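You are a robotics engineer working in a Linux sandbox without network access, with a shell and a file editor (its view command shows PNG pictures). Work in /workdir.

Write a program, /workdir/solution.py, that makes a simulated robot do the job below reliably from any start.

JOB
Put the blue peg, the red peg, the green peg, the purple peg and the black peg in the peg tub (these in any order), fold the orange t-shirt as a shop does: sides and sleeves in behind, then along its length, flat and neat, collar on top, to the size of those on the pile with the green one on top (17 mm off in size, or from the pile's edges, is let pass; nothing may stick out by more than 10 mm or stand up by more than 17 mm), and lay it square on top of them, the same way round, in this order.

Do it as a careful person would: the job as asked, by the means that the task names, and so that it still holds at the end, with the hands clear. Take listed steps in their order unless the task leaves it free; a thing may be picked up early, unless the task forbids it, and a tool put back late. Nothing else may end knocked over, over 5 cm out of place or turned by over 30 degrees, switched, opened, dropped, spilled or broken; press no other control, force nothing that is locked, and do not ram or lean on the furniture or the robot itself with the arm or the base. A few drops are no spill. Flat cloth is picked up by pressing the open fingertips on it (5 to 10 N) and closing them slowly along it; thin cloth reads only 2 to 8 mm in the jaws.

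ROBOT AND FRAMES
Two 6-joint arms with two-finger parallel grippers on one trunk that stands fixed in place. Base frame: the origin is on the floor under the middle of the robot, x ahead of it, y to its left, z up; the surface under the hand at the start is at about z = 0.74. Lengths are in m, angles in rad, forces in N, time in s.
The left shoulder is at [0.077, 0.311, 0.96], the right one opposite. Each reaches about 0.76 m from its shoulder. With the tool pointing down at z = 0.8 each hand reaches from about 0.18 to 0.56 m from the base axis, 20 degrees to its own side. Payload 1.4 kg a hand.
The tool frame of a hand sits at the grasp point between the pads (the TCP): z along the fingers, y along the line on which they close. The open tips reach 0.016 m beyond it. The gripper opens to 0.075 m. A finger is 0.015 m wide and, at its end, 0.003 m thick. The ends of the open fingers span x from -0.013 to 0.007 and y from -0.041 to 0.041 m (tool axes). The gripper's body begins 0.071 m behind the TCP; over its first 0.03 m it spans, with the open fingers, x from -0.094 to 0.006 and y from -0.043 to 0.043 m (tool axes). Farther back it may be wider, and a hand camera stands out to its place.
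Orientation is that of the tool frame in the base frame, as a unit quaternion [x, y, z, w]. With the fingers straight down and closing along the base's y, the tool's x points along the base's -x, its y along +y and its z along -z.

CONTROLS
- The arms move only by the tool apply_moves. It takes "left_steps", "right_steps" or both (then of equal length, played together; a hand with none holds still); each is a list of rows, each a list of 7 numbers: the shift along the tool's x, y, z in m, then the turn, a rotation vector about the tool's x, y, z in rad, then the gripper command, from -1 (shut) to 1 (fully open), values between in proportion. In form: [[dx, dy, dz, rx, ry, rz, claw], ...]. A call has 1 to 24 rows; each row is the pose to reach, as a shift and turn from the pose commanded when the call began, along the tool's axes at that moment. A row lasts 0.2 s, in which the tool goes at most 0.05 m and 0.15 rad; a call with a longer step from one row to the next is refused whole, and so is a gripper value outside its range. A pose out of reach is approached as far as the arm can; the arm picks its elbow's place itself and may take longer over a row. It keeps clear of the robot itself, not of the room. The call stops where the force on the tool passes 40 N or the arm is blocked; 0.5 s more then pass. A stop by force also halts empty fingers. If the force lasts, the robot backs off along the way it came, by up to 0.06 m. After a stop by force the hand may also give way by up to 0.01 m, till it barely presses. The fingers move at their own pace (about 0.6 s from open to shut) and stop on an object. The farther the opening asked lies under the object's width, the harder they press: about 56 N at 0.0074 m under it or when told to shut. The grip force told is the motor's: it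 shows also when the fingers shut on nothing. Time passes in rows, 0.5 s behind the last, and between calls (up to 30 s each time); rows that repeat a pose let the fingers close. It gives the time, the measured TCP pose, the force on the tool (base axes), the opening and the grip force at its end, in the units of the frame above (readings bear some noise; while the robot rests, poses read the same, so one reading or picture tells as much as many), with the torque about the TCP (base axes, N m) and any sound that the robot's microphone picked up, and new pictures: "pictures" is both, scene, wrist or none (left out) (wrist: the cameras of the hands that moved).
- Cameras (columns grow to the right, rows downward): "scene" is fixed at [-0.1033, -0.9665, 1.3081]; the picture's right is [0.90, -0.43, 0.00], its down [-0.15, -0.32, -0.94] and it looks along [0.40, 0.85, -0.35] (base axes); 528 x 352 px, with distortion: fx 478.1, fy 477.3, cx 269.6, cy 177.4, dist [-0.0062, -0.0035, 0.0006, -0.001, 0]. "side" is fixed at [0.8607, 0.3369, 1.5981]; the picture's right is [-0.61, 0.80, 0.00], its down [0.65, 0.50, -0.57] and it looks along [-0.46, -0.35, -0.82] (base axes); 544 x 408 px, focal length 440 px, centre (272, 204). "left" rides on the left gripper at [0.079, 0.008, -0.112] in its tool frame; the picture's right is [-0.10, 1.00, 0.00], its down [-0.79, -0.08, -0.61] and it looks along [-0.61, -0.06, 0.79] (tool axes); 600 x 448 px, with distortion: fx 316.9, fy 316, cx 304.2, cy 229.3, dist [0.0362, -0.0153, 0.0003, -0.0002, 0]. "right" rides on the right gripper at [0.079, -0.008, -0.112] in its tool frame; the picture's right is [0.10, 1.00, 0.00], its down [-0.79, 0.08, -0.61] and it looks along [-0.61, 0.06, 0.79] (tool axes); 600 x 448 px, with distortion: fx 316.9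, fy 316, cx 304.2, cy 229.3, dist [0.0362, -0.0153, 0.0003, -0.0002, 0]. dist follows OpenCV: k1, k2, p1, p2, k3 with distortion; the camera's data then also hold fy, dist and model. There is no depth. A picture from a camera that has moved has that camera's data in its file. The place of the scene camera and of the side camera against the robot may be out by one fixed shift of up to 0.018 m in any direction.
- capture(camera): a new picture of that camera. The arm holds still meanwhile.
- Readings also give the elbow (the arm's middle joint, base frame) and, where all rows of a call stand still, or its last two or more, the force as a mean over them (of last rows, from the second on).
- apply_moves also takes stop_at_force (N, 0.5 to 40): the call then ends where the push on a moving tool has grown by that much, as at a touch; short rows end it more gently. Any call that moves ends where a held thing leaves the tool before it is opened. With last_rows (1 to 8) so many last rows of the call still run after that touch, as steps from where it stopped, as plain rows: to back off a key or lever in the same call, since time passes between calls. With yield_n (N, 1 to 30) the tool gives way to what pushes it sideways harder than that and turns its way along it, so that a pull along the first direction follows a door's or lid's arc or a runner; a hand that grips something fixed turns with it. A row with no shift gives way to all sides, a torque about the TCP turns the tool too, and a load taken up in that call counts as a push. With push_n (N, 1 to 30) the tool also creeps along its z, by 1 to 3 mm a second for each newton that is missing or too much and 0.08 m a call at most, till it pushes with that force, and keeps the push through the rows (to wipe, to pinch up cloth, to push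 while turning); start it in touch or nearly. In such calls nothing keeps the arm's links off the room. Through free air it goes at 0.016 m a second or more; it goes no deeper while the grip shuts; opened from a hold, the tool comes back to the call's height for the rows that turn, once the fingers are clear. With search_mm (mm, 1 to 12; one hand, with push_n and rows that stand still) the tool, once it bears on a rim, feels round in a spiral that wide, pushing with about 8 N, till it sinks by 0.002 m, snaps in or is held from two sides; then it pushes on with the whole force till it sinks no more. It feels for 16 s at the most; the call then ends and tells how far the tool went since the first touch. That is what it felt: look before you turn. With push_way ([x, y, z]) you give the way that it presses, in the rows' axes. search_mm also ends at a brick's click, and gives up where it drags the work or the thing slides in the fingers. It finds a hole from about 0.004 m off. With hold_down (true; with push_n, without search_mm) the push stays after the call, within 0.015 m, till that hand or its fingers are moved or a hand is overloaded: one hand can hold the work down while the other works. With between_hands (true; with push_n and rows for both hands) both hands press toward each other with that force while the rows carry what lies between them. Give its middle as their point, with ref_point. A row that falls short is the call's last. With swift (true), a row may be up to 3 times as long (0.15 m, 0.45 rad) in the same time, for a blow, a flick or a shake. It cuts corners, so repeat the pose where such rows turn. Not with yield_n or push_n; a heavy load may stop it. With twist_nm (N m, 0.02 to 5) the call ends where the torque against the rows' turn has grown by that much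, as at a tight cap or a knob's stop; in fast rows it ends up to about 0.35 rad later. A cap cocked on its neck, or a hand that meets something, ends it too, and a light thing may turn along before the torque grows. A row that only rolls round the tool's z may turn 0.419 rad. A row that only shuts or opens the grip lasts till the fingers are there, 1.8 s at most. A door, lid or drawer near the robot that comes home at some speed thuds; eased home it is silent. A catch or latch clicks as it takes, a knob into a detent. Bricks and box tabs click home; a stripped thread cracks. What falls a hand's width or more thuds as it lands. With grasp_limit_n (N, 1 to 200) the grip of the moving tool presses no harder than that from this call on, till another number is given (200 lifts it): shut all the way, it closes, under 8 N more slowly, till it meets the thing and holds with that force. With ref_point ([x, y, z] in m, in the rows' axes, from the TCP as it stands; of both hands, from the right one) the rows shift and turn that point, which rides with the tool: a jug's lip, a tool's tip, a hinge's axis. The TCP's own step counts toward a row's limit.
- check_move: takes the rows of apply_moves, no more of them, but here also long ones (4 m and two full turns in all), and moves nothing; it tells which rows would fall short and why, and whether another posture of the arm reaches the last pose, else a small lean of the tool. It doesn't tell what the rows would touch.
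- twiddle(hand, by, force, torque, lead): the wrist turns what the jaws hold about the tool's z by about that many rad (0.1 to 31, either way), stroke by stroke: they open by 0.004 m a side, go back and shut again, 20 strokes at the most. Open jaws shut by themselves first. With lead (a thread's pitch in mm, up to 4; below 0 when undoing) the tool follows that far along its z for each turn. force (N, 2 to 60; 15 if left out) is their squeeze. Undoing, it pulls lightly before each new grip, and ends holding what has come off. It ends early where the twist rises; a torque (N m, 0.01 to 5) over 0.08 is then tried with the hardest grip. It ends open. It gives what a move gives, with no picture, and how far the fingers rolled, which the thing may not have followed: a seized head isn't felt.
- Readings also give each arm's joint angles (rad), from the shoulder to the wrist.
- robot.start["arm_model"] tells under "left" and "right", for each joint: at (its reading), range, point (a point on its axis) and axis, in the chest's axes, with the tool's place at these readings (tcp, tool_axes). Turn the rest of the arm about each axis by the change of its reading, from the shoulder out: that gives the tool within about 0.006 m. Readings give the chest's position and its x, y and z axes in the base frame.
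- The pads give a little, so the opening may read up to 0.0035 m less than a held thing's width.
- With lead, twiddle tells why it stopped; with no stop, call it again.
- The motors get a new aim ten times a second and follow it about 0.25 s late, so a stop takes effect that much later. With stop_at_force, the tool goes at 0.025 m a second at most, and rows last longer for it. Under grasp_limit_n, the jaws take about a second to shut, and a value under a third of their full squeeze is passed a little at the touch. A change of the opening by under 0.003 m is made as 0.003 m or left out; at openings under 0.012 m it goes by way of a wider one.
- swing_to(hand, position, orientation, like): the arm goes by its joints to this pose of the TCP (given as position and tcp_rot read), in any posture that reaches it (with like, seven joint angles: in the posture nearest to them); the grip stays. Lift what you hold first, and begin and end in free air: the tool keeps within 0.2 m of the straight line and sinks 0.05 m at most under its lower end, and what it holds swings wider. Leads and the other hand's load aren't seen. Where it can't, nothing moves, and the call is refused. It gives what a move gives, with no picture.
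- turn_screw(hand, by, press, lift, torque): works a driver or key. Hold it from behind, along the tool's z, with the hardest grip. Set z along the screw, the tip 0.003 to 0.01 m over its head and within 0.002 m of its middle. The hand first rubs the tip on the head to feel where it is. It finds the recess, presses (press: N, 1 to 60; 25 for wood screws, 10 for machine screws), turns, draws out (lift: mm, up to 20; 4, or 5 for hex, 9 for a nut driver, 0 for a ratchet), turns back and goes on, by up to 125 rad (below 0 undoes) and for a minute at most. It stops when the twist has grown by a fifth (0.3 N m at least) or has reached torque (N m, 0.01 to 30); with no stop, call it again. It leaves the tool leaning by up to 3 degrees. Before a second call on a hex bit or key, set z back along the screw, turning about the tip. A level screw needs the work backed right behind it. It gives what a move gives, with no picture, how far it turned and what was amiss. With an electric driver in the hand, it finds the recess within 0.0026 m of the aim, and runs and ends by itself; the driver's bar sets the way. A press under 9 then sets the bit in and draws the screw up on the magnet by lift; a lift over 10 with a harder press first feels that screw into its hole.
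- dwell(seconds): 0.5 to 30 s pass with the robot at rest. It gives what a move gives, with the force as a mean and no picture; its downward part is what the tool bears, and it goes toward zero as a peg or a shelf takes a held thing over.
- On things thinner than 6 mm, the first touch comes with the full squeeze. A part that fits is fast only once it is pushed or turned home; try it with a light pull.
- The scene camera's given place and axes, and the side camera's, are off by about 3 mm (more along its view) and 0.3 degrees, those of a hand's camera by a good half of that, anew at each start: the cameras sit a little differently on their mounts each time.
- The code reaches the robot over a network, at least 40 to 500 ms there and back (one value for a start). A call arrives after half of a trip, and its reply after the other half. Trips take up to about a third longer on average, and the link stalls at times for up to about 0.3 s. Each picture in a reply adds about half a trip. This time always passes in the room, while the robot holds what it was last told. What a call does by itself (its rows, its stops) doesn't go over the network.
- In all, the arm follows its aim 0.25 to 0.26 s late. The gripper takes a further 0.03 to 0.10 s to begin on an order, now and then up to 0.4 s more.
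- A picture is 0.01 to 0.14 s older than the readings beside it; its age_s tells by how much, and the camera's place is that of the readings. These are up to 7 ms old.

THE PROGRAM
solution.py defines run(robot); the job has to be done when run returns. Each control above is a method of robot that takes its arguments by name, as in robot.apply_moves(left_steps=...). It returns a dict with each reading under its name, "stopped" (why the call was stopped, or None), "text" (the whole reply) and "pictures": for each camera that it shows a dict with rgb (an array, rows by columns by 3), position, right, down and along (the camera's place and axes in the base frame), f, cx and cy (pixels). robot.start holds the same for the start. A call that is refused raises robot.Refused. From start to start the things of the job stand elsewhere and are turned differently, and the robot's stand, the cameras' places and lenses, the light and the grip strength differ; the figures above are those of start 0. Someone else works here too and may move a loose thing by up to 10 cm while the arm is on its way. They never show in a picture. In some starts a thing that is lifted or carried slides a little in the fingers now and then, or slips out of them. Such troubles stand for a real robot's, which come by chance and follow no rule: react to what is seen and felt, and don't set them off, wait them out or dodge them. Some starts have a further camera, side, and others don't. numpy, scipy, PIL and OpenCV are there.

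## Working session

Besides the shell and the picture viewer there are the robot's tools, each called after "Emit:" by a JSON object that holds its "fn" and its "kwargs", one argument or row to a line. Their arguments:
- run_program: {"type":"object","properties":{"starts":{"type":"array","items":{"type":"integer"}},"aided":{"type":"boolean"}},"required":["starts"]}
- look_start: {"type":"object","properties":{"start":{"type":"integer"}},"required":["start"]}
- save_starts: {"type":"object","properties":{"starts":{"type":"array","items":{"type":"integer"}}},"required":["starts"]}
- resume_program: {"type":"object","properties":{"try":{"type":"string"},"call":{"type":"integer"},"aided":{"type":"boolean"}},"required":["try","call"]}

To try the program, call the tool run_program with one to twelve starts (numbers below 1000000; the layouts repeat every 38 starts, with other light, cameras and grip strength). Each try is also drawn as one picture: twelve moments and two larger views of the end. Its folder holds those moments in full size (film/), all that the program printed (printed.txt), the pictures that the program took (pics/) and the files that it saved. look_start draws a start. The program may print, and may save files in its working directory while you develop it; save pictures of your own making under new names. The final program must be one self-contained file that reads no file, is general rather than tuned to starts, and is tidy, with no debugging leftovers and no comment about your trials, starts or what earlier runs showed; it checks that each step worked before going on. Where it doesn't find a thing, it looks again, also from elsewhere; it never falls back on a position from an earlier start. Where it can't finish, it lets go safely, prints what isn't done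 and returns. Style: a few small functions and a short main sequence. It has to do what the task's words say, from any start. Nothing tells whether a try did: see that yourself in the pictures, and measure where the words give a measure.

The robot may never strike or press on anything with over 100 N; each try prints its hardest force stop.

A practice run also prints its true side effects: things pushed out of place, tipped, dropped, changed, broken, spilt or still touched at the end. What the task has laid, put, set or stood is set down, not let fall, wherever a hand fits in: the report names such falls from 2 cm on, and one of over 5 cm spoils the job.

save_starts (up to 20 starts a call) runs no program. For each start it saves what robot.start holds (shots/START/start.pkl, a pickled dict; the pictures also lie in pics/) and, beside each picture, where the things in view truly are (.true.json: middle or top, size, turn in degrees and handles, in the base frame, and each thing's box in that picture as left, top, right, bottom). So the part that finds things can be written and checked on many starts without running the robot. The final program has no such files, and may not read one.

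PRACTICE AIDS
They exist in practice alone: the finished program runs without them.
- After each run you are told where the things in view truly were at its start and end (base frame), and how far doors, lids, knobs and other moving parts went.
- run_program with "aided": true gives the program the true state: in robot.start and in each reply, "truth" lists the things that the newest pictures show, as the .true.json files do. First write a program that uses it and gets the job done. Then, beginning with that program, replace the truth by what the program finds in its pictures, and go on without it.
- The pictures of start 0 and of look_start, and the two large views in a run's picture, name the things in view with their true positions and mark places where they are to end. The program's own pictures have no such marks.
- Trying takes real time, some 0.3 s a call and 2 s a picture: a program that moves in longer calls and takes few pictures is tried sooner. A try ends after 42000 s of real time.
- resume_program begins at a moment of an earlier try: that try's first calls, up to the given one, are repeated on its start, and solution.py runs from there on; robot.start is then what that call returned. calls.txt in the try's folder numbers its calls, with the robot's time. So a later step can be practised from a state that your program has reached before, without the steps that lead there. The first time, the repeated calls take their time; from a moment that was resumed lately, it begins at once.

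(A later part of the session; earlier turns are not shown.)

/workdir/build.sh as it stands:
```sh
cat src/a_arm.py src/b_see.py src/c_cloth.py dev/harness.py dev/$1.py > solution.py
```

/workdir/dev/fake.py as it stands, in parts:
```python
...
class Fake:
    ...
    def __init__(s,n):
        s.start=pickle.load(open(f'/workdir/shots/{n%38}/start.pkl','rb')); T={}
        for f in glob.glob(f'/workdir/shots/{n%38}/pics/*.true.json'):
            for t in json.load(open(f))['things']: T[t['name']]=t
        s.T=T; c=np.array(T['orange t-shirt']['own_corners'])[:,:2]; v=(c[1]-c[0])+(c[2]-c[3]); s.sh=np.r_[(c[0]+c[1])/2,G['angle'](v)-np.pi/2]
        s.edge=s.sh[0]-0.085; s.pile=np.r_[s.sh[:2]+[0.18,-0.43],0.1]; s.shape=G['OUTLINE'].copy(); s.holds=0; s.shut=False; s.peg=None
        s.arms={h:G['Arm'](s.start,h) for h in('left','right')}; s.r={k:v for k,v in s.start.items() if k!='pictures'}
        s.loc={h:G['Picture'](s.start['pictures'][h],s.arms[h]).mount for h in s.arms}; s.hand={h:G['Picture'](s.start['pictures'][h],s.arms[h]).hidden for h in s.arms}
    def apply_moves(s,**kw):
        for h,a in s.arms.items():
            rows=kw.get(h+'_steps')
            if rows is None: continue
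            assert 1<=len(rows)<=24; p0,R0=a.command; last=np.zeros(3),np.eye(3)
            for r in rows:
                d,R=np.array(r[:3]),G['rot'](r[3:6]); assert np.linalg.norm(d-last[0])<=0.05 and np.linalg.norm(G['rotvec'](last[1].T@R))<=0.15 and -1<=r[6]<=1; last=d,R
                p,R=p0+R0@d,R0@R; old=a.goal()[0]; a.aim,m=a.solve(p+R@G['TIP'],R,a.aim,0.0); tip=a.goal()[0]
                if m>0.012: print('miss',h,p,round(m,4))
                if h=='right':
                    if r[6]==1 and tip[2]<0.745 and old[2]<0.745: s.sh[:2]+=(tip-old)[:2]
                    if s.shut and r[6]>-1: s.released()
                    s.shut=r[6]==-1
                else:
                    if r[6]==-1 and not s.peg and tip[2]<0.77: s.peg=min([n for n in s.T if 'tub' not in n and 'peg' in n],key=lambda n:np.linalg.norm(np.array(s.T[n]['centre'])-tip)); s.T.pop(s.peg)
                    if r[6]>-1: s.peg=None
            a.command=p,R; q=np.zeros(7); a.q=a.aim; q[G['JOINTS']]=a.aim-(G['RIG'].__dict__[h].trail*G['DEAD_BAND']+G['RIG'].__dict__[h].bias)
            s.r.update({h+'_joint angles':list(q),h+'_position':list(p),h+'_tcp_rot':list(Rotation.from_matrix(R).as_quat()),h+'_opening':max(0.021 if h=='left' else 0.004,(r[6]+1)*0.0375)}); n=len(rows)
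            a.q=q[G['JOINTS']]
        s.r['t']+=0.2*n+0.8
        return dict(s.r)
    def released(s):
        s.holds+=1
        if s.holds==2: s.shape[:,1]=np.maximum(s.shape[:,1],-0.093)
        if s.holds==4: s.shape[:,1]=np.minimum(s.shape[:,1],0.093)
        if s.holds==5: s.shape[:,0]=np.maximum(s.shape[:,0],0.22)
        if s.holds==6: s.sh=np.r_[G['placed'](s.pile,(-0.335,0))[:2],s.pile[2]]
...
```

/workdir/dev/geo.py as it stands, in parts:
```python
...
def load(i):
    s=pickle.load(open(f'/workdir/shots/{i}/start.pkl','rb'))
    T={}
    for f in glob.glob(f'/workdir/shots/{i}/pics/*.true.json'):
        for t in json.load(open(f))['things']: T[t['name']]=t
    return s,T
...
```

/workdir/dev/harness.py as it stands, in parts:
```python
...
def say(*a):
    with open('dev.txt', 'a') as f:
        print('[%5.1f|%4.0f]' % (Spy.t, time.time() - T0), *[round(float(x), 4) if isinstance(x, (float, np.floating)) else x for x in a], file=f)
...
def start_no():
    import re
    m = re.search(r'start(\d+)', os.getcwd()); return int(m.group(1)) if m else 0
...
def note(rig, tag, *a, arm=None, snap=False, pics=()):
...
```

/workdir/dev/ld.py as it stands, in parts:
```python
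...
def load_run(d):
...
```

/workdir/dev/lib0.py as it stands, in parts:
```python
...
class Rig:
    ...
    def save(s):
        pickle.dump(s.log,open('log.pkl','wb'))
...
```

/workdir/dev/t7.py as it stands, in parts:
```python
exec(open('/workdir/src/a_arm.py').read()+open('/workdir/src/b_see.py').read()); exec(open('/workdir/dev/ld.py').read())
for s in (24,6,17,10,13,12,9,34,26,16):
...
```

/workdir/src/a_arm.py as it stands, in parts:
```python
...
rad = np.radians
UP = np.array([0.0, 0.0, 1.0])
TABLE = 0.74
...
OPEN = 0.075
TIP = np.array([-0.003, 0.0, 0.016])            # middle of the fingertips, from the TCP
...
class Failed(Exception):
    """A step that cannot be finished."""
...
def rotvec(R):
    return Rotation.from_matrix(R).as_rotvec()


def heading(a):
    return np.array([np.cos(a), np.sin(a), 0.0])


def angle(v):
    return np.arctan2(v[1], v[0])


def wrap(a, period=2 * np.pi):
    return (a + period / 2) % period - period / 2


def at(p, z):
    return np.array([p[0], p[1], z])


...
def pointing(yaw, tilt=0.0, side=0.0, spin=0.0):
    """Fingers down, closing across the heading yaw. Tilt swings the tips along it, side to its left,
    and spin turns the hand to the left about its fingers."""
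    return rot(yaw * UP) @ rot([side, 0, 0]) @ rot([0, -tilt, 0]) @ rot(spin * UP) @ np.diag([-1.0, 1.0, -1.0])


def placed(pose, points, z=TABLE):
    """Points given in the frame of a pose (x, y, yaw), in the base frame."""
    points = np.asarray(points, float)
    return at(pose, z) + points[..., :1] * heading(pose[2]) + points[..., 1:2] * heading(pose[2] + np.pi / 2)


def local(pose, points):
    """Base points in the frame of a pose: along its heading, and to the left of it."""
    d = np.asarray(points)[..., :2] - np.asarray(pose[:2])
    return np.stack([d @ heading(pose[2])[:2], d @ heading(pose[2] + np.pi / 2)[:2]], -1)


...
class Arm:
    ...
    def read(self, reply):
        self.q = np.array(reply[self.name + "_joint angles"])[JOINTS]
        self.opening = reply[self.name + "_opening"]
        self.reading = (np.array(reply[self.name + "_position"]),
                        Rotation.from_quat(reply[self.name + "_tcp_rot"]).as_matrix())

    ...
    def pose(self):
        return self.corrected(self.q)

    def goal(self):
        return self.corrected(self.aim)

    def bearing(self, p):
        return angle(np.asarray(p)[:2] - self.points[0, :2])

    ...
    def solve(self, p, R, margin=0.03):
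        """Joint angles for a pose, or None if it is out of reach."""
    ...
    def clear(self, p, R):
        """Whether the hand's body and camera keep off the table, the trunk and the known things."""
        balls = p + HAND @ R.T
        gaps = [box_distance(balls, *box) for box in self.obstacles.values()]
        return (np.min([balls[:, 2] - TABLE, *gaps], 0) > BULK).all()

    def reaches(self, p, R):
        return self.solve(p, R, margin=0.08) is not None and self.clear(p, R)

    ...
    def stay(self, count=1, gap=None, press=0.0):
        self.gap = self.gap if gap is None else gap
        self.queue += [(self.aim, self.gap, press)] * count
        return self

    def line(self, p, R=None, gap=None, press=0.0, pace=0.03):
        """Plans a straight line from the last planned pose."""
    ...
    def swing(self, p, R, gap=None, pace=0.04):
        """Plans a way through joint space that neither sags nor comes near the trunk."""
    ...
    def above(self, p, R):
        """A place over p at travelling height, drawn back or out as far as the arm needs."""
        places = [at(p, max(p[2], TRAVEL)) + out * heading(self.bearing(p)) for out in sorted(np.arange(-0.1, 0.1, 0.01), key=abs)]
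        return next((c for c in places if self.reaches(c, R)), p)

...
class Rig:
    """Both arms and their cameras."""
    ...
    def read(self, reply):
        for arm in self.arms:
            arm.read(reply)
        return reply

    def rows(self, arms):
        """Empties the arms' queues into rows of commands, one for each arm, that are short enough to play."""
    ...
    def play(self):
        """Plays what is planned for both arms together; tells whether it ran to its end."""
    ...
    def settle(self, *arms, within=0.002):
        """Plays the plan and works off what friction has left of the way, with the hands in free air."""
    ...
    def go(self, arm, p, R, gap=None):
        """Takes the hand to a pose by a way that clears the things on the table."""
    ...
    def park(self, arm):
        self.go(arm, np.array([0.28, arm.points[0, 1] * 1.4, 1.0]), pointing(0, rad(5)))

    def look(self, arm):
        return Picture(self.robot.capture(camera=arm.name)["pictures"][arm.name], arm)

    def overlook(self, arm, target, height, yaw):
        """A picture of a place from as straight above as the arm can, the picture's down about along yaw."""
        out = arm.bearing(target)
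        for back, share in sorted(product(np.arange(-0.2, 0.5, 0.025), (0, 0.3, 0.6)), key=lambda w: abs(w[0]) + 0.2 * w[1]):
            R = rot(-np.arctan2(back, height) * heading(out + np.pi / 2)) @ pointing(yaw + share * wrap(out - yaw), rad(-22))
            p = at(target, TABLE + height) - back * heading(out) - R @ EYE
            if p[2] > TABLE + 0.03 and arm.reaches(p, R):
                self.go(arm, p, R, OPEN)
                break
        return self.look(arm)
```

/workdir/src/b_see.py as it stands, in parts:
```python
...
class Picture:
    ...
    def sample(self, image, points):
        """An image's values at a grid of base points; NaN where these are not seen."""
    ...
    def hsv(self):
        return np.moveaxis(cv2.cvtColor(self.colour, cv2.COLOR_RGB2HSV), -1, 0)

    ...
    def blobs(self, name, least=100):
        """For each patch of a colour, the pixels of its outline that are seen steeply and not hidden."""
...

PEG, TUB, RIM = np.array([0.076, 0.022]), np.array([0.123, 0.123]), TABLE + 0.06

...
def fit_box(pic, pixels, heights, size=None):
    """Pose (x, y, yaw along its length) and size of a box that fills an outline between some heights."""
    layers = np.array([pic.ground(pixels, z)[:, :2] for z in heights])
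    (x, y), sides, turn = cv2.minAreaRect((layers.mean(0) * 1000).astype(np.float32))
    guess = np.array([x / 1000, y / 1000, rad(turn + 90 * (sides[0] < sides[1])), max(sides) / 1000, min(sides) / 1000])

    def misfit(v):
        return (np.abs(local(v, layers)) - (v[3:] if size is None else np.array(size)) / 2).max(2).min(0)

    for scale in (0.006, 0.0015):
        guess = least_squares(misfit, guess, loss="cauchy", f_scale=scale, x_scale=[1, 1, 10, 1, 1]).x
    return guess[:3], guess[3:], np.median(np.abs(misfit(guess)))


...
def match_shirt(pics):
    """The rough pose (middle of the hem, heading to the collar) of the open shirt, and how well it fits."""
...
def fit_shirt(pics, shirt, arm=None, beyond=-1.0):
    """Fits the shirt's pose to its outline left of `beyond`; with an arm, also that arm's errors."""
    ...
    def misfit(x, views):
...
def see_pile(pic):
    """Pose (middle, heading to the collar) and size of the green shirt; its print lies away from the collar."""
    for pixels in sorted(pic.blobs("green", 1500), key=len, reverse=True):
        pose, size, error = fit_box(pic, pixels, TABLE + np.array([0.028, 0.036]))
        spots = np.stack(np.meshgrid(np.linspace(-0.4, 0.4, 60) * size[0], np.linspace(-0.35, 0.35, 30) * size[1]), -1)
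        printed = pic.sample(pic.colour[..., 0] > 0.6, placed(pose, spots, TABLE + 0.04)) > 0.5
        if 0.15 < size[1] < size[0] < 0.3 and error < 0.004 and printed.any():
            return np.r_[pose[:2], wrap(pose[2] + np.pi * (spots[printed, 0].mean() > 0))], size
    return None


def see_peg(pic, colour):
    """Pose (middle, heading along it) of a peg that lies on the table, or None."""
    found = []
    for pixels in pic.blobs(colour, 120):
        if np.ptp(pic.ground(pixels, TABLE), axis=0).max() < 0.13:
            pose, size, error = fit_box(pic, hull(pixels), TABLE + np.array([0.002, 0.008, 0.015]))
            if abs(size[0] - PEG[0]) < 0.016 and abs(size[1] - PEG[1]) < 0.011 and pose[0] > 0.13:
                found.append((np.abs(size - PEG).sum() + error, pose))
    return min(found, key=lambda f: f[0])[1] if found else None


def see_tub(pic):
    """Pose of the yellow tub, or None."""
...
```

```bash
cd /workdir && python3 - <<'E'
s=open('src/a_arm.py').read()
s=s.replace('''                self.go(arm, p, R, OPEN)
                break''','''                self.go(arm, p, R, OPEN)
                break''')
open('src/a_arm.py','w').write(s)
s=open('src/b_see.py').read()
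s=s.replace('''            if abs(size[0] - PEG[0]) < 0.016 and abs(size[1] - PEG[1]) < 0.011 and pose[0] > 0.13:
''','''            around = pic.sample(pic.hsv[2], placed(pose, CORNERS[None] * (PEG + 0.03)))
            if abs(size[0] - PEG[0]) < 0.016 and abs(size[1] - PEG[1]) < 0.011 and pose[0] > 0.13 and (around > 0.4).sum() > 1:
''').replace('''PEG, TUB, RIM =''','''CORNERS = np.array([[0.5, 0.5], [0.5, -0.5], [-0.5, -0.5], [-0.5, 0.5]])
PEG, TUB, RIM =''')
open('src/b_see.py','w').write(s)
E
cat > src/c_pegs.py <<'E'


# ---------------------------------------------------------------- finding the things

def find_shirt(rig):
    """The pose of the open shirt; its outline also serves to calibrate both arms."""
    pics = []
    for place, yaw in (((0.42, -0.25), 90), ((0.45, -0.25), -70), ((0.45, 0.0), 70), ((0.55, -0.5), -90)):
        pics.append(rig.overlook(rig.right, place, 0.4, rad(yaw)))
        shirt, score = match_shirt(pics)
        if score > 0.55 and len(pics) > 1:
            break
    if score < 0.45:
        raise Failed("the orange t-shirt was not found")
    views = {rig.right: ((0.0, -0.12, 0.3, -80), (0.32, -0.22, 0.22, -10), (0.36, 0.15, 0.28, 30), (0.03, 0.12, 0.24, 50)),
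             rig.left: ((0.22, 0.05, 0.4, -90), (0.03, 0.14, 0.22, -60), (0.32, 0.2, 0.24, -40), (0.25, 0.15, 0.35, 20),
                        (0.03, 0.1, 0.3, -130))}
    for arm in (rig.right, rig.left):
        pics = [pic for pic in pics if pic.arm is arm]
        pics += [rig.overlook(arm, placed(shirt, (u, v)), height, rad(yaw)) for u, v, height, yaw in views[arm]]
        fitted, error = fit_shirt(pics, shirt, arm)
        note(rig, "found", arm.name, fitted, "err", error, "offs", np.degrees(arm.errors[:6]), arm.errors[6:9], arm.errors[12:])
        shirt = fitted if arm is rig.right else shirt
        rig.park(arm)
    return shirt


def search(rig, arm, name, see, places):
    """Looks over one place after another, and then again from another side, till a thing is seen."""
    for yaw, place in product((90, -30), places):
        found = see(rig.overlook(arm, place, 0.4, rad(yaw) * np.sign(arm.bearing(place) + 0.3)))
        if found is not None:
            return found
    raise Failed(f"the {name} was not found")


# ---------------------------------------------------------------- the pegs

COLOURS = ["blue", "red", "green", "purple", "black"]
SLOTS = [(-0.02, 0), (0.02, 0), (-0.015, 1), (0.015, 1), (0.0, 2)]      # off the tub's middle, and the layer
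LEFT_PLACES = [(0.35, 0.12), (0.55, 0.15), (0.35, 0.35), (0.35, -0.1), (0.6, 0.35), (0.6, -0.1)]


def cheapest(options, fits, what):
    """The cheapest of some (cost, position, orientation) that fits."""
    for _, p, R in sorted(options, key=lambda o: o[0]):
        if fits(p, R):
            return p, R
    raise Failed(f"{what} is out of reach")


def tub_pose(arm, tub, slot, axis=None):
    """The hand's pose for setting a peg, whose axis in the hand is given, down in a slot of the tub."""
    fingers = np.array([[x, y * (0.016 + 0.28 * s), -s] for s in np.arange(0, 0.09, 0.01) for x in (0.009, -0.01 - 0.9 * s) for y in (-1, 1)])
    options, out = [], arm.bearing(tub)
    for turn, tilt, along, lift in product(rad(np.arange(-40, 41, 10)), rad(np.arange(0, 56, 5)), (0, 0.007, 0.014), (0, 0.008, 0.016, 0.03)):
        R = pointing(out + turn, tilt)
        slant = 0.0 if axis is None else abs(R[2] @ axis)
        z = TABLE + 0.009 + 0.016 * slot[1] + slant * PEG[0] / 2 + lift
        options.append((lift + 0.03 * slant + 0.01 * abs(tilt - 0.3) + 0.005 * abs(turn) + 0.2 * along,
                        placed((*tub[:2], out + turn), (along, slot[0]), z), R))

    def fits(p, R):
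        points = np.vstack([p + fingers @ R.T, p + np.outer([-1, 1], R[:, 0] * PEG[0] / 2 / np.linalg.norm(R[:2, 0]))])
        return np.abs(local(tub, points[points[:, 2] < RIM])).max(initial=0) < 0.055 and arm.reaches(p, R)

    return cheapest(options, fits, "the tub")


def peg_pose(arm, peg, tilt):
    """The hand's pose for taking a peg across its width, with about the given tilt."""
    options = [(abs(t - tilt) + 2 * abs(side) + 0.1 * abs(wrap(yaw - arm.bearing(peg))), at(peg, TABLE + 0.004), pointing(yaw, t, side))
               for yaw, t, side in product((peg[2], peg[2] + np.pi), rad(np.arange(-35, 41, 5)), rad(np.arange(-30, 31, 10)))]
    return cheapest(options, lambda p, R: arm.reaches(p, R) and arm.reaches(p + 0.02 * UP - 0.04 * R[:, 2], R), "a peg")


def take_peg(rig, arm, colour, peg, tilt):
    """Takes a peg after a close look; gives its axis in the hand, or None if it is not held."""
    for _ in range(3):
        p, R = peg_pose(arm, peg, tilt)
        rig.go(arm, p + 0.02 * UP - 0.04 * R[:, 2], R, OPEN)
        before, peg = peg, see_peg(rig.look(arm), colour)
        note(rig, colour, before, peg)
        if peg is None:
            return None
        if np.linalg.norm(peg[:2] - before[:2]) < 0.02:
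            break
    p, R = peg_pose(arm, peg, tilt)
    arm.line(p + 0.024 * UP, R, 0.046)
    rig.settle(arm, within=0.003)
    arm.line(p, pace=0.012).stay().stay(4, gap=0.0)
    rig.play()
    note(rig, "grip", arm=arm)
    arm.line(arm.goal()[0] + 0.025 * UP).line(arm.above(*arm.goal()))
    rig.play()
    return R.T @ heading(peg[2]) if 0.01 < arm.opening < 0.03 else None


def put_peg(rig, arm, tub, slot, axis):
    """Sets the held peg down in the tub; gives the tub's pose and whether the peg stayed in the hand till then."""
    for _ in range(3):
        p, R = tub_pose(arm, tub, slot, axis)
        rig.go(arm, arm.above(at(p, RIM + 0.075), R), R)
        before, tub = tub, see_tub(rig.look(arm))
        note(rig, "tub", before, tub, arm=arm)
        if tub is None:
            tub = search(rig, arm, "peg tub", see_tub, [before, *LEFT_PLACES])
        rig.obstacles["tub"] = tub, TUB, RIM
        if np.linalg.norm(tub[:2] - before[:2]) < 0.025:
            break
    p, R = tub_pose(arm, tub, slot, axis)
    over = arm.above(at(p, RIM + 0.03), R)
    arm.line(over, R).line(at(p, RIM + 0.01))
    if arm.opening < 0.01 or not rig.settle(arm, within=0.003):
        return tub, False
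    arm.line(p, pace=0.014).stay()
    rig.play()
    note(rig, "down", p, arm=arm)
    held = arm.opening > 0.01
    arm.stay(3, gap=max(arm.opening, 0.015) + 0.009).line(at(p, RIM + 0.01), pace=0.02).line(over)
    rig.play()
    return tub, held


def clear_pegs(rig):
    """Puts every peg that lies on the table in the tub."""
    arm = rig.left
    tub = search(rig, arm, "peg tub", see_tub, LEFT_PLACES[1:])
    rig.obstacles["tub"] = tub, TUB, RIM
    left, known = list(COLOURS), {}

    def see_pegs(pic):
        seen = {colour: see_peg(pic, colour) for colour in left}
        known.update({c: peg for c, peg in seen.items() if peg is not None and np.abs(local(tub, peg)).max() > 0.065})
        return known or None

    for _ in range(15):
        if not known:
            search(rig, arm, " and the ".join(f"{colour} peg" for colour in left), see_pegs, LEFT_PLACES)
        colour = min(known, key=lambda c: np.linalg.norm(known[c][:2] - tub[:2]))
        slot = SLOTS[len(COLOURS) - len(left)]
        tilt = np.arccos(-tub_pose(arm, tub, slot)[1][2, 2])
        axis = take_peg(rig, arm, colour, known.pop(colour), tilt)
        if axis is not None:
            tub, held = put_peg(rig, arm, tub, slot, axis)
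            if held:
                left.remove(colour)
        if not left:
            return
    raise Failed(f"not in the tub: {', '.join(left)}")
E
cat > dev/x3.py <<'E'

def probe(rig):
    arm=rig.left; rig.go(arm,np.array([0.34,0.12,0.86]),pointing(0))
    for yaw,tilt,z,y in ((0,0,0.745,0.3),(0,0,0.745,0.1),(0,-15,0.745,0.1),(-90,0,0.745,0.0),(-90,20,0.745,0.0),(-60,0,0.8,0.0),(-90,0,0.86,0.0),(0,0,0.93,0.1),(-90,0,1.0,0.0),(-150,0,0.745,0.0)):
        R=pointing(rad(yaw),rad(tilt)); p0,R0=arm.command; rows=[]; xs=np.arange(0.34,0.11,-0.01)
        for x in xs:
            p=np.array([x,y,z])-R@TIP; rows.append([*(R0.T@(p-p0)).tolist(),*rotvec(R0.T@R).tolist(),1.0])
        try: r=rig.robot.check_move(left_steps=rows); t=r['text']
        except Exception as e: t=repr(e)
        say(yaw,tilt,z,y,'mine',min([x for x in xs if arm.clear(np.array([x,y,z]),R)]),min([x for x in xs if arm.solve(np.array([x,y,z]),R) is not None] or [9]),t[:700])
def experiment(robot):
    rig = Rig(robot)
    if start_no()%38==0: probe(rig)
    rig.park(rig.left)
    shirt = find_shirt(rig)
    if robot.start.get('truth'): say('true', [t['own_corners'] for t in robot.start['truth'] if 'orange' in t['name']])
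    arm=rig.right
    for place,h,yaw in (((0.17,-0.42),0.42,-90),((0.0,0.0),0.35,-80),((0.0,-0.3),0.35,-80)):
        pic=rig.overlook(arm, placed(shirt, place), h, rad(yaw)); say('pile',see_pile(pic))
    rig.park(arm)
    clear_pegs(rig)
    note(rig,'end',pics=[rig.overlook(rig.left,rig.obstacles['tub'][0],0.35,-1.0)])
E
echo 'cat src/a_arm.py src/b_see.py src/c_pegs.py $2 dev/harness.py dev/$1.py > solution.py' > build.sh
python3 - <<'E'
s=open('/workdir/dev/fake.py').read()
s=s.replace("G['Arm'](s.start,h)","G['Arm'](s.start,h,{})")
s=s.replace("a.aim,m=a.solve(p+R@G['TIP'],R,a.aim,0.0); tip=a.goal()[0]\n                if m>0.012: print('miss',h,p,round(m,4))","q=a.solve(p+R@G['TIP'],R,-0.05); a.aim=a.aim if q is None else q; tip=a.goal()[0]\n                if q is None: print('miss',h,p)")
s=s.replace("    def released(s):","    def check_move(s,**kw): return dict(text='')\n    def released(s):")
open('/workdir/dev/fake.py','w').write(s)
E
sh build.sh x3 && time python3 dev/fake.py 0 15 17 27 && cut -c1-190 /tmp/fake_start17/dev.txt | tail -22; for n in 0 15 27; do tail -3 /tmp/fake_start$n/dev.txt | cut -c1-200; done
```

```text
^^^^^^^
  File "solution.py", line 178, in step
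    raise Failed(f"the place {np.round(p, 2)} is out of the {self.name} arm's reach")
Failed: the place [0.64 0.09 0.81] is out of the left arm's reach

0 t 91
15 t 171
@R))<=0.15 and -1<=r[6]<=1; last=d,R
                                                 ^^^^^^^^^^^^^^^^^^^^^^^^^^^^^^^^^^^^^^^^^^^^^^^^^^^^^^^^^^^^^^^^^^^^^^^^^^^^^^^^^^^^^^^^^^^^^^^^^^
AssertionError

17 t 93
27 t 178
[ 45.2|   7] #25 found left [ 0.3081 -0.3494  0.0721] err 0.1301 offs [ 0.003   0.1117  0.1352 -0.0222  0.0342  0.0464] [-0.0003 -0.0001  0.    ] [-0.     -0.      0.0001]
[ 54.2|   7] pile (array([ 0.4871, -0.7793,  0.1003]), array([0.2173, 0.1758]))
[ 56.4|   7] pile None
[ 58.4|   7] pile (array([ 0.4538, -0.7814,  1.6673]), array([0.1736, 0.15  ]))
[ 77.2|   8] #40 purple [0.5519 0.113  1.2205] [0.5548 0.1198 1.2231]
[ 80.6|   8] #42 grip err [ 0.2  0.  -0.1] tilt 41 Fz -0.5 open 0.021 grip 0.0
[ 85.2|   8] #45 tub [0.6929 0.0498 1.9554] None err [ 0.2  0.  -0. ] tilt 55 Fz -0.5 open 0.021 grip 0.0
[ 93.2|   8] #49 down [0.6754 0.0397 0.7748] err [ 0.2  0.  -0. ] tilt 55 Fz -0.5 open 0.075 grip 0.0
[ 93.2|   8]  ~~~~~~~^^^^^^^^^^^^^^^^^^^^^^^^^^^
  File "solution.py", line 680, in put_peg
    rig.play()
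    ~~~~~~~~^^
  File "solution.py", line 275, in play
    if self.read(self.robot.apply_moves(**call))["stopped"]:
                 ~~~~~~~~~~~~~~~~~~~~~~^^^^^^^^
  File "solution.py", line 726, in call
    r = f(**kw); s.n += 1
  File "/workdir/dev/fake.py", line 21, in apply_moves
    d,R=np.array(r[:3]),G['rot'](r[3:6]); assert np.linalg.norm(d-last[0])<=0.05 and np.linalg.norm(G['rotvec'](last[1].T@R))<=0.15 and -1<=r[6]<=1; last=d,R
                                                 ^^^^^^^^^^^^^^^^^^^^^^^^^^^^^^^^^^^^^^^^^^^^^^^^^^^^^^^^^^^^^^^^^^^^^^^^^^^^^^^^^^^^^^^^^^^^^^^^^^
AssertionError

    raise Failed(f"the place {np.round(p, 2)} is out of the {self.name} arm's reach")
Failed: the place [0.64 0.09 0.81] is out of the left arm's reach

[163.6|   6] #90 tub [0.5374 0.2263 2.5801] [0.5375 0.2263 2.5793] err [ 0. -0.  0.] tilt 0 Fz 0.2 open 0.021 grip 0.0
[166.6|   6] #92 down [0.5375 0.2263 0.7908] err [ 0.1 -0.1  0. ] tilt 0 Fz 0.2 open 0.021 grip 0.0
[171.0|   6] #95 end
[170.6|  12] #96 tub [0.5121 0.1801 2.9992] [0.5122 0.1801 3.0041] err [-0.   0.  -0.2] tilt 0 Fz -0.6 open 0.021 grip 0.1
[173.6|  12] #98 down [0.5122 0.1801 0.794 ] err [-0.   0.  -0.2] tilt 0 Fz -0.6 open 0.021 grip 0.1
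[177.8|  12] #101 end
real	0m12.173s
user	0m15.367s
sys	0m0.194s
```

```bash
cd /workdir && python3 - <<'E'
s=open('src/a_arm.py').read()
s=s.replace("self.go(arm, p, R, OPEN)\n                break","self.go(arm, p, R)\n                break")
s=s.replace("pointing(0, rad(5)))","pointing(0, rad(5)), OPEN)")
open('src/a_arm.py','w').write(s)
s=open('src/b_see.py').read()
s=s.replace("if 0.15 < size[1] < size[0] < 0.3 and","if np.abs(size - [0.207, 0.176]).max() < 0.022 and")
open('src/b_see.py','w').write(s)
s=open('src/c_pegs.py').read()
s=s.replace('''        p, R = tub_pose(arm, tub, slot, axis)
        rig.go(arm, arm.above(at(p, RIM + 0.075), R), R)
        before, tub = tub, see_tub(rig.look(arm))
''','''        before, tub = tub, see_tub(rig.overlook(arm, tub, 0.27, arm.bearing(tub)))
''').replace('''    over = arm.above(at(p, RIM + 0.03), R)
    arm.line(over, R).line(at(p, RIM + 0.01))
''','''    over, mouth = arm.above(p, R), at(p, RIM + 0.015) - 0.008 * at(R[:, 2], 0)
    arm.swing(over, R).line(mouth)
''').replace(".line(at(p, RIM + 0.01), pace=0.02).line(over)",".line(mouth, pace=0.02).line(over).stay(gap=OPEN)")
s=s.replace("< 0.055 and arm.reaches(p, R)","< 0.055 and arm.reaches(p, R) and arm.reaches(at(p, RIM + 0.015) - 0.008 * at(R[:, 2], 0), R)")
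s=s.replace('''    return R.T @ heading(peg[2]) if 0.01 < arm.opening < 0.03 else None
''','''    return R.T @ heading(peg[2]) if 0.01 < arm.opening < 0.03 else None
''')
s=s.replace('''        if not left:
            return
''','''        if not left:
            return
        if arm.gap < OPEN:
            arm.stay(3, gap=OPEN)
''')
open('src/c_pegs.py','w').write(s)
E
sed -i "s/if r\[6\]>-1: s.peg=None/if r[6]>-1: s.peg=None/" dev/fake.py
sh build.sh x3 && time python3 dev/fake.py 0 17 11 24 35 12 22; for n in 0 17 11 24 35 12 22; do echo $n; grep -E 'down|grip err|Fail' /tmp/fake_start$n/dev.txt | awk '{printf "%s ", $0}' | grep -oE '(down \[[^]]*\]|tilt [0-9]+|Fail.*)' | tr '\n' ' ' | cut -c1-330; echo; done
```

```text
1, in experiment
    clear_pegs(rig)
    ~~~~~~~~~~^^^^^
  File "solution.py", line 709, in clear_pegs
    raise Failed(f"not in the tub: {', '.join(left)}")
Failed: not in the tub: red, green, black

0 t 241
py", line 781, in experiment
    clear_pegs(rig)
    ~~~~~~~~~~^^^^^
  File "solution.py", line 709, in clear_pegs
    raise Failed(f"not in the tub: {', '.join(left)}")
Failed: not in the tub: black

17 t 284
11 t 304
24 t 212
35 t 248
12 t 171
22 t 181
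0
tilt 35 down [0.644  0.0846 0.749 ] tilt 35 tilt 35 down [0.6532 0.1234 0.749 ] tilt 35 Failed(f"not in the tub: {', '.join(left)}") Failed: not in the tub: red, green, black  

17
tilt 41 down [0.6748 0.0396 0.7748] tilt 55 tilt 40 down [0.6859 0.0682 0.7748] tilt 55 tilt 40 down [0.6997 0.0301 0.7716] tilt 50 tilt 40 down [0.6901 0.064  0.7716] tilt 50 Failed(f"not in the tub: {', '.join(left)}") Failed: not in the tub: black  

11
tilt 40 down [0.7032 0.0277 0.7556] tilt 50 tilt 40 down [0.715  0.0682 0.7556] tilt 50 tilt 40 down [0.6919 0.0374 0.7716] tilt 50 tilt 40 down [0.7027 0.0654 0.7716] tilt 50 tilt 40 down [0.6973 0.0514 0.7876] tilt 50 

24
tilt 40 down [0.7039 0.0981 0.7556] tilt 50 tilt 40 down [0.7229 0.1381 0.7556] tilt 50 tilt 40 down [0.7001 0.1081 0.7683] tilt 45 tilt 40 down [0.7081 0.137  0.7683] tilt 45 tilt 40 down [0.7041 0.1225 0.7843] tilt 45 

35
tilt 40 down [0.7147 0.1429 0.7523] tilt 45 tilt 35 down [0.6986 0.1832 0.7523] tilt 40 tilt 40 down [0.6982 0.1487 0.765 ] tilt 40 tilt 40 down [0.7019 0.1784 0.765 ] tilt 40 tilt 40 down [0.7013 0.1634 0.781 ] tilt 40 

12
tilt 15 down [0.5294 0.2214 0.749 ] tilt 15 tilt 20 down [0.5343 0.2611 0.749 ] tilt 20 tilt 15 down [0.53   0.2264 0.765 ] tilt 15 tilt 20 down [0.5337 0.2561 0.778 ] tilt 0 tilt 15 down [0.5319 0.2413 0.781 ] tilt 15 

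22
tilt 20 down [0.5133 0.1124 0.749 ] tilt 20 tilt 15 down [0.527 0.15  0.749] tilt 15 tilt 20 down [0.515  0.1171 0.7811] tilt 5 tilt 15 down [0.5253 0.1453 0.778 ] tilt 5 tilt 15 down [0.5202 0.1312 0.781 ] tilt 15 

real	0m31.576s
user	0m36.648s
sys	0m0.424s
```

```bash
cd /workdir && grep -v '^ ' /tmp/fake_start0/dev.txt | sed -n 17,40p | cut -c1-130; grep black /tmp/fake_start17/dev.txt | head -3 | cut -c1-130
```

```text
[ 87.4|   2] #55 blue [0.3428 0.1907 0.1387] [0.3347 0.1897 0.14  ]
[ 90.8|   2] #57 grip err [-0.   0.  -0.1] tilt 35 Fz -0.8 open 0.021 grip 0.1
[ 96.0|   2] #60 tub [0.6517 0.1039 2.9843] [0.6503 0.1036 2.9843] err [ 0.1 -0.  -0.1] tilt 18 Fz -0.8 open 0.021 grip 0.1
[100.0|   2] #62 down [0.644  0.0846 0.749 ] err [ 0.1 -0.  -0.1] tilt 35 Fz -0.8 open 0.021 grip 0.1
[109.0|   2] #67 purple [0.5215 0.1526 2.3716] [0.5151 0.1579 2.374 ]
[112.4|   3] #69 grip err [ 0.   0.  -0.1] tilt 35 Fz -0.8 open 0.021 grip 0.1
[116.6|   3] #72 tub [0.6503 0.1036 2.9843] [0.6503 0.1036 2.9853] err [ 0.1 -0.  -0.1] tilt 18 Fz -0.8 open 0.021 grip 0.1
[120.6|   3] #74 down [0.6532 0.1234 0.749 ] err [ 0.1 -0.  -0.1] tilt 35 Fz -0.8 open 0.021 grip 0.1
[126.8|   3] #77 green [ 0.291  -0.0091  0.0157] None
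[134.4|   3] #81 green [ 0.291  -0.0091  0.0157] None
[150.8|   3] #88 black [0.4127 0.0825 0.9248] None
[159.8|   3] #92 green [ 0.291  -0.0091  0.0157] None
[167.4|   4] #96 green [ 0.291  -0.0091  0.0157] None
[183.8|   4] #103 black [0.4127 0.0825 0.9248] None
[192.8|   4] #107 green [ 0.291  -0.0091  0.0157] None
[200.4|   4] #111 green [ 0.291  -0.0091  0.0157] None
[208.0|   4] #115 green [ 0.291  -0.0091  0.0157] None
[215.6|   5] #119 green [ 0.291  -0.0091  0.0157] None
[232.0|   5] #126 black [0.4127 0.0825 0.9248] None
[241.0|   5] #130 green [ 0.291  -0.0091  0.0157] None
[241.0|   5] Traceback (most recent call last):
Failed: not in the tub: red, green, black

[206.0|  10] #105 black [0.4694 0.0407 0.222 ] None
[225.4|  10] #113 black [0.4694 0.0407 0.222 ] None
[244.8|  10] #121 black [0.4694 0.0407 0.222 ] None
```

```bash
cd /workdir && python3 - <<'E'
s=open('src/a_arm.py').read()
s=s.replace("if p[2] > TABLE + 0.03 and arm.reaches(p, R):","if arm.reaches(p, R):")
open('src/a_arm.py','w').write(s)
s=open('src/c_pegs.py').read()
s=s.replace('''        p, R = peg_pose(arm, peg, tilt)
        rig.go(arm, p + 0.02 * UP - 0.04 * R[:, 2], R, OPEN)
        before, peg = peg, see_peg(rig.look(arm), colour)
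''','''        R = peg_pose(arm, peg, tilt)[1]
        before, peg = peg, see_peg(rig.overlook(arm, peg, 0.235, angle(-R[:, 0])), colour)
''').replace('''    arm.line(p + 0.024 * UP, R, 0.046)
''','''    rig.go(arm, p + 0.024 * UP, R, 0.046)
''').replace("(0.32, -0.22, 0.22, -10)","(0.32, -0.22, 0.23, -10)").replace("(0.03, 0.14, 0.22, -60)","(0.03, 0.14, 0.23, -60)")
s=s.replace("arm.reaches(p + 0.02 * UP - 0.04 * R[:, 2], R), \"a peg\"","arm.reaches(p + 0.024 * UP, R), \"a peg\"")
open('src/c_pegs.py','w').write(s)
E
sh build.sh x3 && python3 dev/fake.py 0 17 15 27 33; for n in 0 17 15 27 33; do grep -cE 'None' /tmp/fake_start$n/dev.txt; done
```

```text
line 780, in experiment
    clear_pegs(rig)
    ~~~~~~~~~~^^^^^
  File "solution.py", line 708, in clear_pegs
    raise Failed(f"not in the tub: {', '.join(left)}")
Failed: not in the tub: red, black

0 t 233
17 t 196
15 t 190
27 t 186
33 t 213
14
2
2
2
2
```

```bash
cd /workdir && grep -v '^ ' /tmp/fake_start0/dev.txt | sed -n 25,36p | cut -c1-130; grep -h -A9 '"red peg"' shots/0/pics/*.true.json | tr -d ' \n' | cut -c1-200
```

```text
[127.2|   3] #77 grip err [ 0.   0.  -0.1] tilt 20 Fz -0.8 open 0.021 grip 0.1
[131.4|   3] #80 tub [0.6503 0.1037 2.9846] [0.6503 0.1037 2.9857] err [ 0.1 -0.  -0.1] tilt 18 Fz -0.8 open 0.021 grip 0.1
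[135.4|   3] #82 down [0.6532 0.1235 0.7588] err [ 0.1 -0.  -0.1] tilt 35 Fz -0.8 open 0.021 grip 0.1
[143.8|   3] #87 purple [0.5215 0.1526 2.3717] None
[148.8|   3] #91 purple [0.5215 0.1526 2.3717] None
[153.8|   3] #95 purple [0.5215 0.1526 2.3717] None
[158.8|   3] #99 purple [0.5215 0.1526 2.3717] None
[163.8|   3] #103 purple [0.5215 0.1526 2.3717] None
[168.8|   4] #107 purple [0.5215 0.1526 2.3717] [0.526  0.1478 2.3733]
[173.8|   4] #109 grip err [ 0.  -0.  -0.1] tilt 35 Fz -0.8 open 0.021 grip 0.1
[177.8|   4] #112 tub [0.6503 0.1037 2.9857] [0.6503 0.1037 2.9856] err [ 0.1 -0.  -0.1] tilt 18 Fz -0.8 open 0.021 grip 0.1
[181.6|   4] #114 down [0.6456 0.0894 0.765 ] err [ 0.1 -0.  -0.1] tilt 35 Fz -0.8 open 0.021 grip 0.1
{"time_s":0.0,"things":[{"name":"bluepeg","centre":[0.342,0.19,0.748],"size":[0.076,0.024,0.016],"yaw":8.0,"tilt":0,"foot_top_z":[0.74,0.756],"box":[56,149,118,215]},{"name":"pegtub","top":[0.652,0.10
```

```bash
cd /workdir && cat > /tmp/t.py <<'E'
import sys; sys.argv=['x']; exec(open('/workdir/dev/fake.py').read())
f=Fake(0); rig=G['Rig'](f); rig.obstacles['tub']=((0.65,0.104,2.98),G['TUB'],0.8); arm=rig.left
peg=np.array([0.5215,0.1526,2.3717]); R=G['peg_pose'](arm,peg,0.6)[1]
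pic=rig.overlook(arm,peg,0.235,G['angle'](-R[:,0])); print(arm.pose()[0],G['see_peg'](pic,'purple'))
for px in pic.blobs('purple',120): print(G['fit_box'](pic,G['hull'](px),0.74+np.array([.002,.008,.015])))
cv2.imwrite('/tmp/m.png',(pic.colour[...,::-1]*200).clip(0,255))
E
python3 /tmp/t.py
```

```text
[0.5004 0.1463 0.8471] None
(array([ 1.1466, -0.4522,  2.3737]), array([1.8167, 0.0251]), np.float64(3.456177505799067e-05))[ WARN:0@0.170] global loadsave.cpp:1063 imwrite_ Unsupported depth image for selected encoder is fallbacked to CV_8U.
```

View /tmp/m.png

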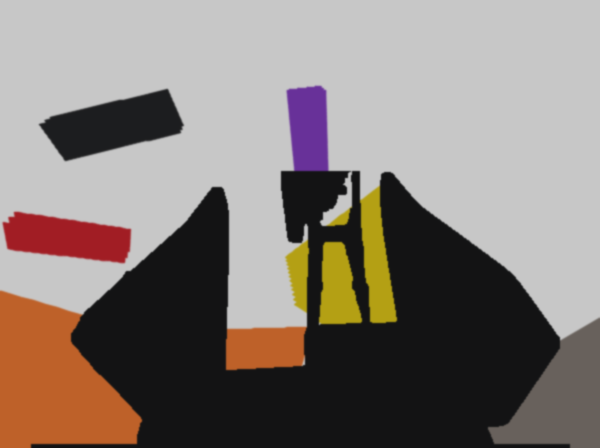

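```bash
cd /workdir && python3 - <<'E'
s=open('src/b_see.py').read()
s=s.replace('''    for scale in (0.006, 0.0015):
        guess = least_squares(misfit, guess, loss="cauchy", f_scale=scale, x_scale=[1, 1, 10, 1, 1]).x
    return guess[:3], guess[3:], np.median(np.abs(misfit(guess)))
''','''    best = guess
    for scale in (0.006, 0.0015):
        best = least_squares(lambda v: np.r_[misfit(v), 0.05 * (v - guess)], best, loss="cauchy", f_scale=scale,
                             x_scale=[1, 1, 10, 1, 1]).x
    return best[:3], best[3:], np.median(np.abs(misfit(best)))
''').replace("np.r_[misfit(v), 0.05 * (v - guess)]","np.r_[misfit(v), (v - guess) * [0.05, 0.05, 0, 0.05, 0.05]]")
open('src/b_see.py','w').write(s)
s=open('dev/fake.py').read()
s=s.replace("s.hand={h:G['Picture'](s.start['pictures'][h],s.arms[h]).hidden for h in s.arms}","s.hand={h:np.load(f'/workdir/dev/hand_{h}.npy') for h in s.arms}")
open('dev/fake.py','w').write(s)
exec(open('/workdir/src/a_arm.py').read()+open('/workdir/src/b_see.py').read()); exec(open('/workdir/dev/ld.py').read())
st,arms,pics,log=load_run('007_start24')
for h in arms: np.save(f'dev/hand_{h}.npy',np.mean([p.hidden for p in pics if p.arm.name==h][:8],0)>0.9)
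E
sh build.sh x3 && python3 dev/fake.py 0
```

```text
0 t 182
```

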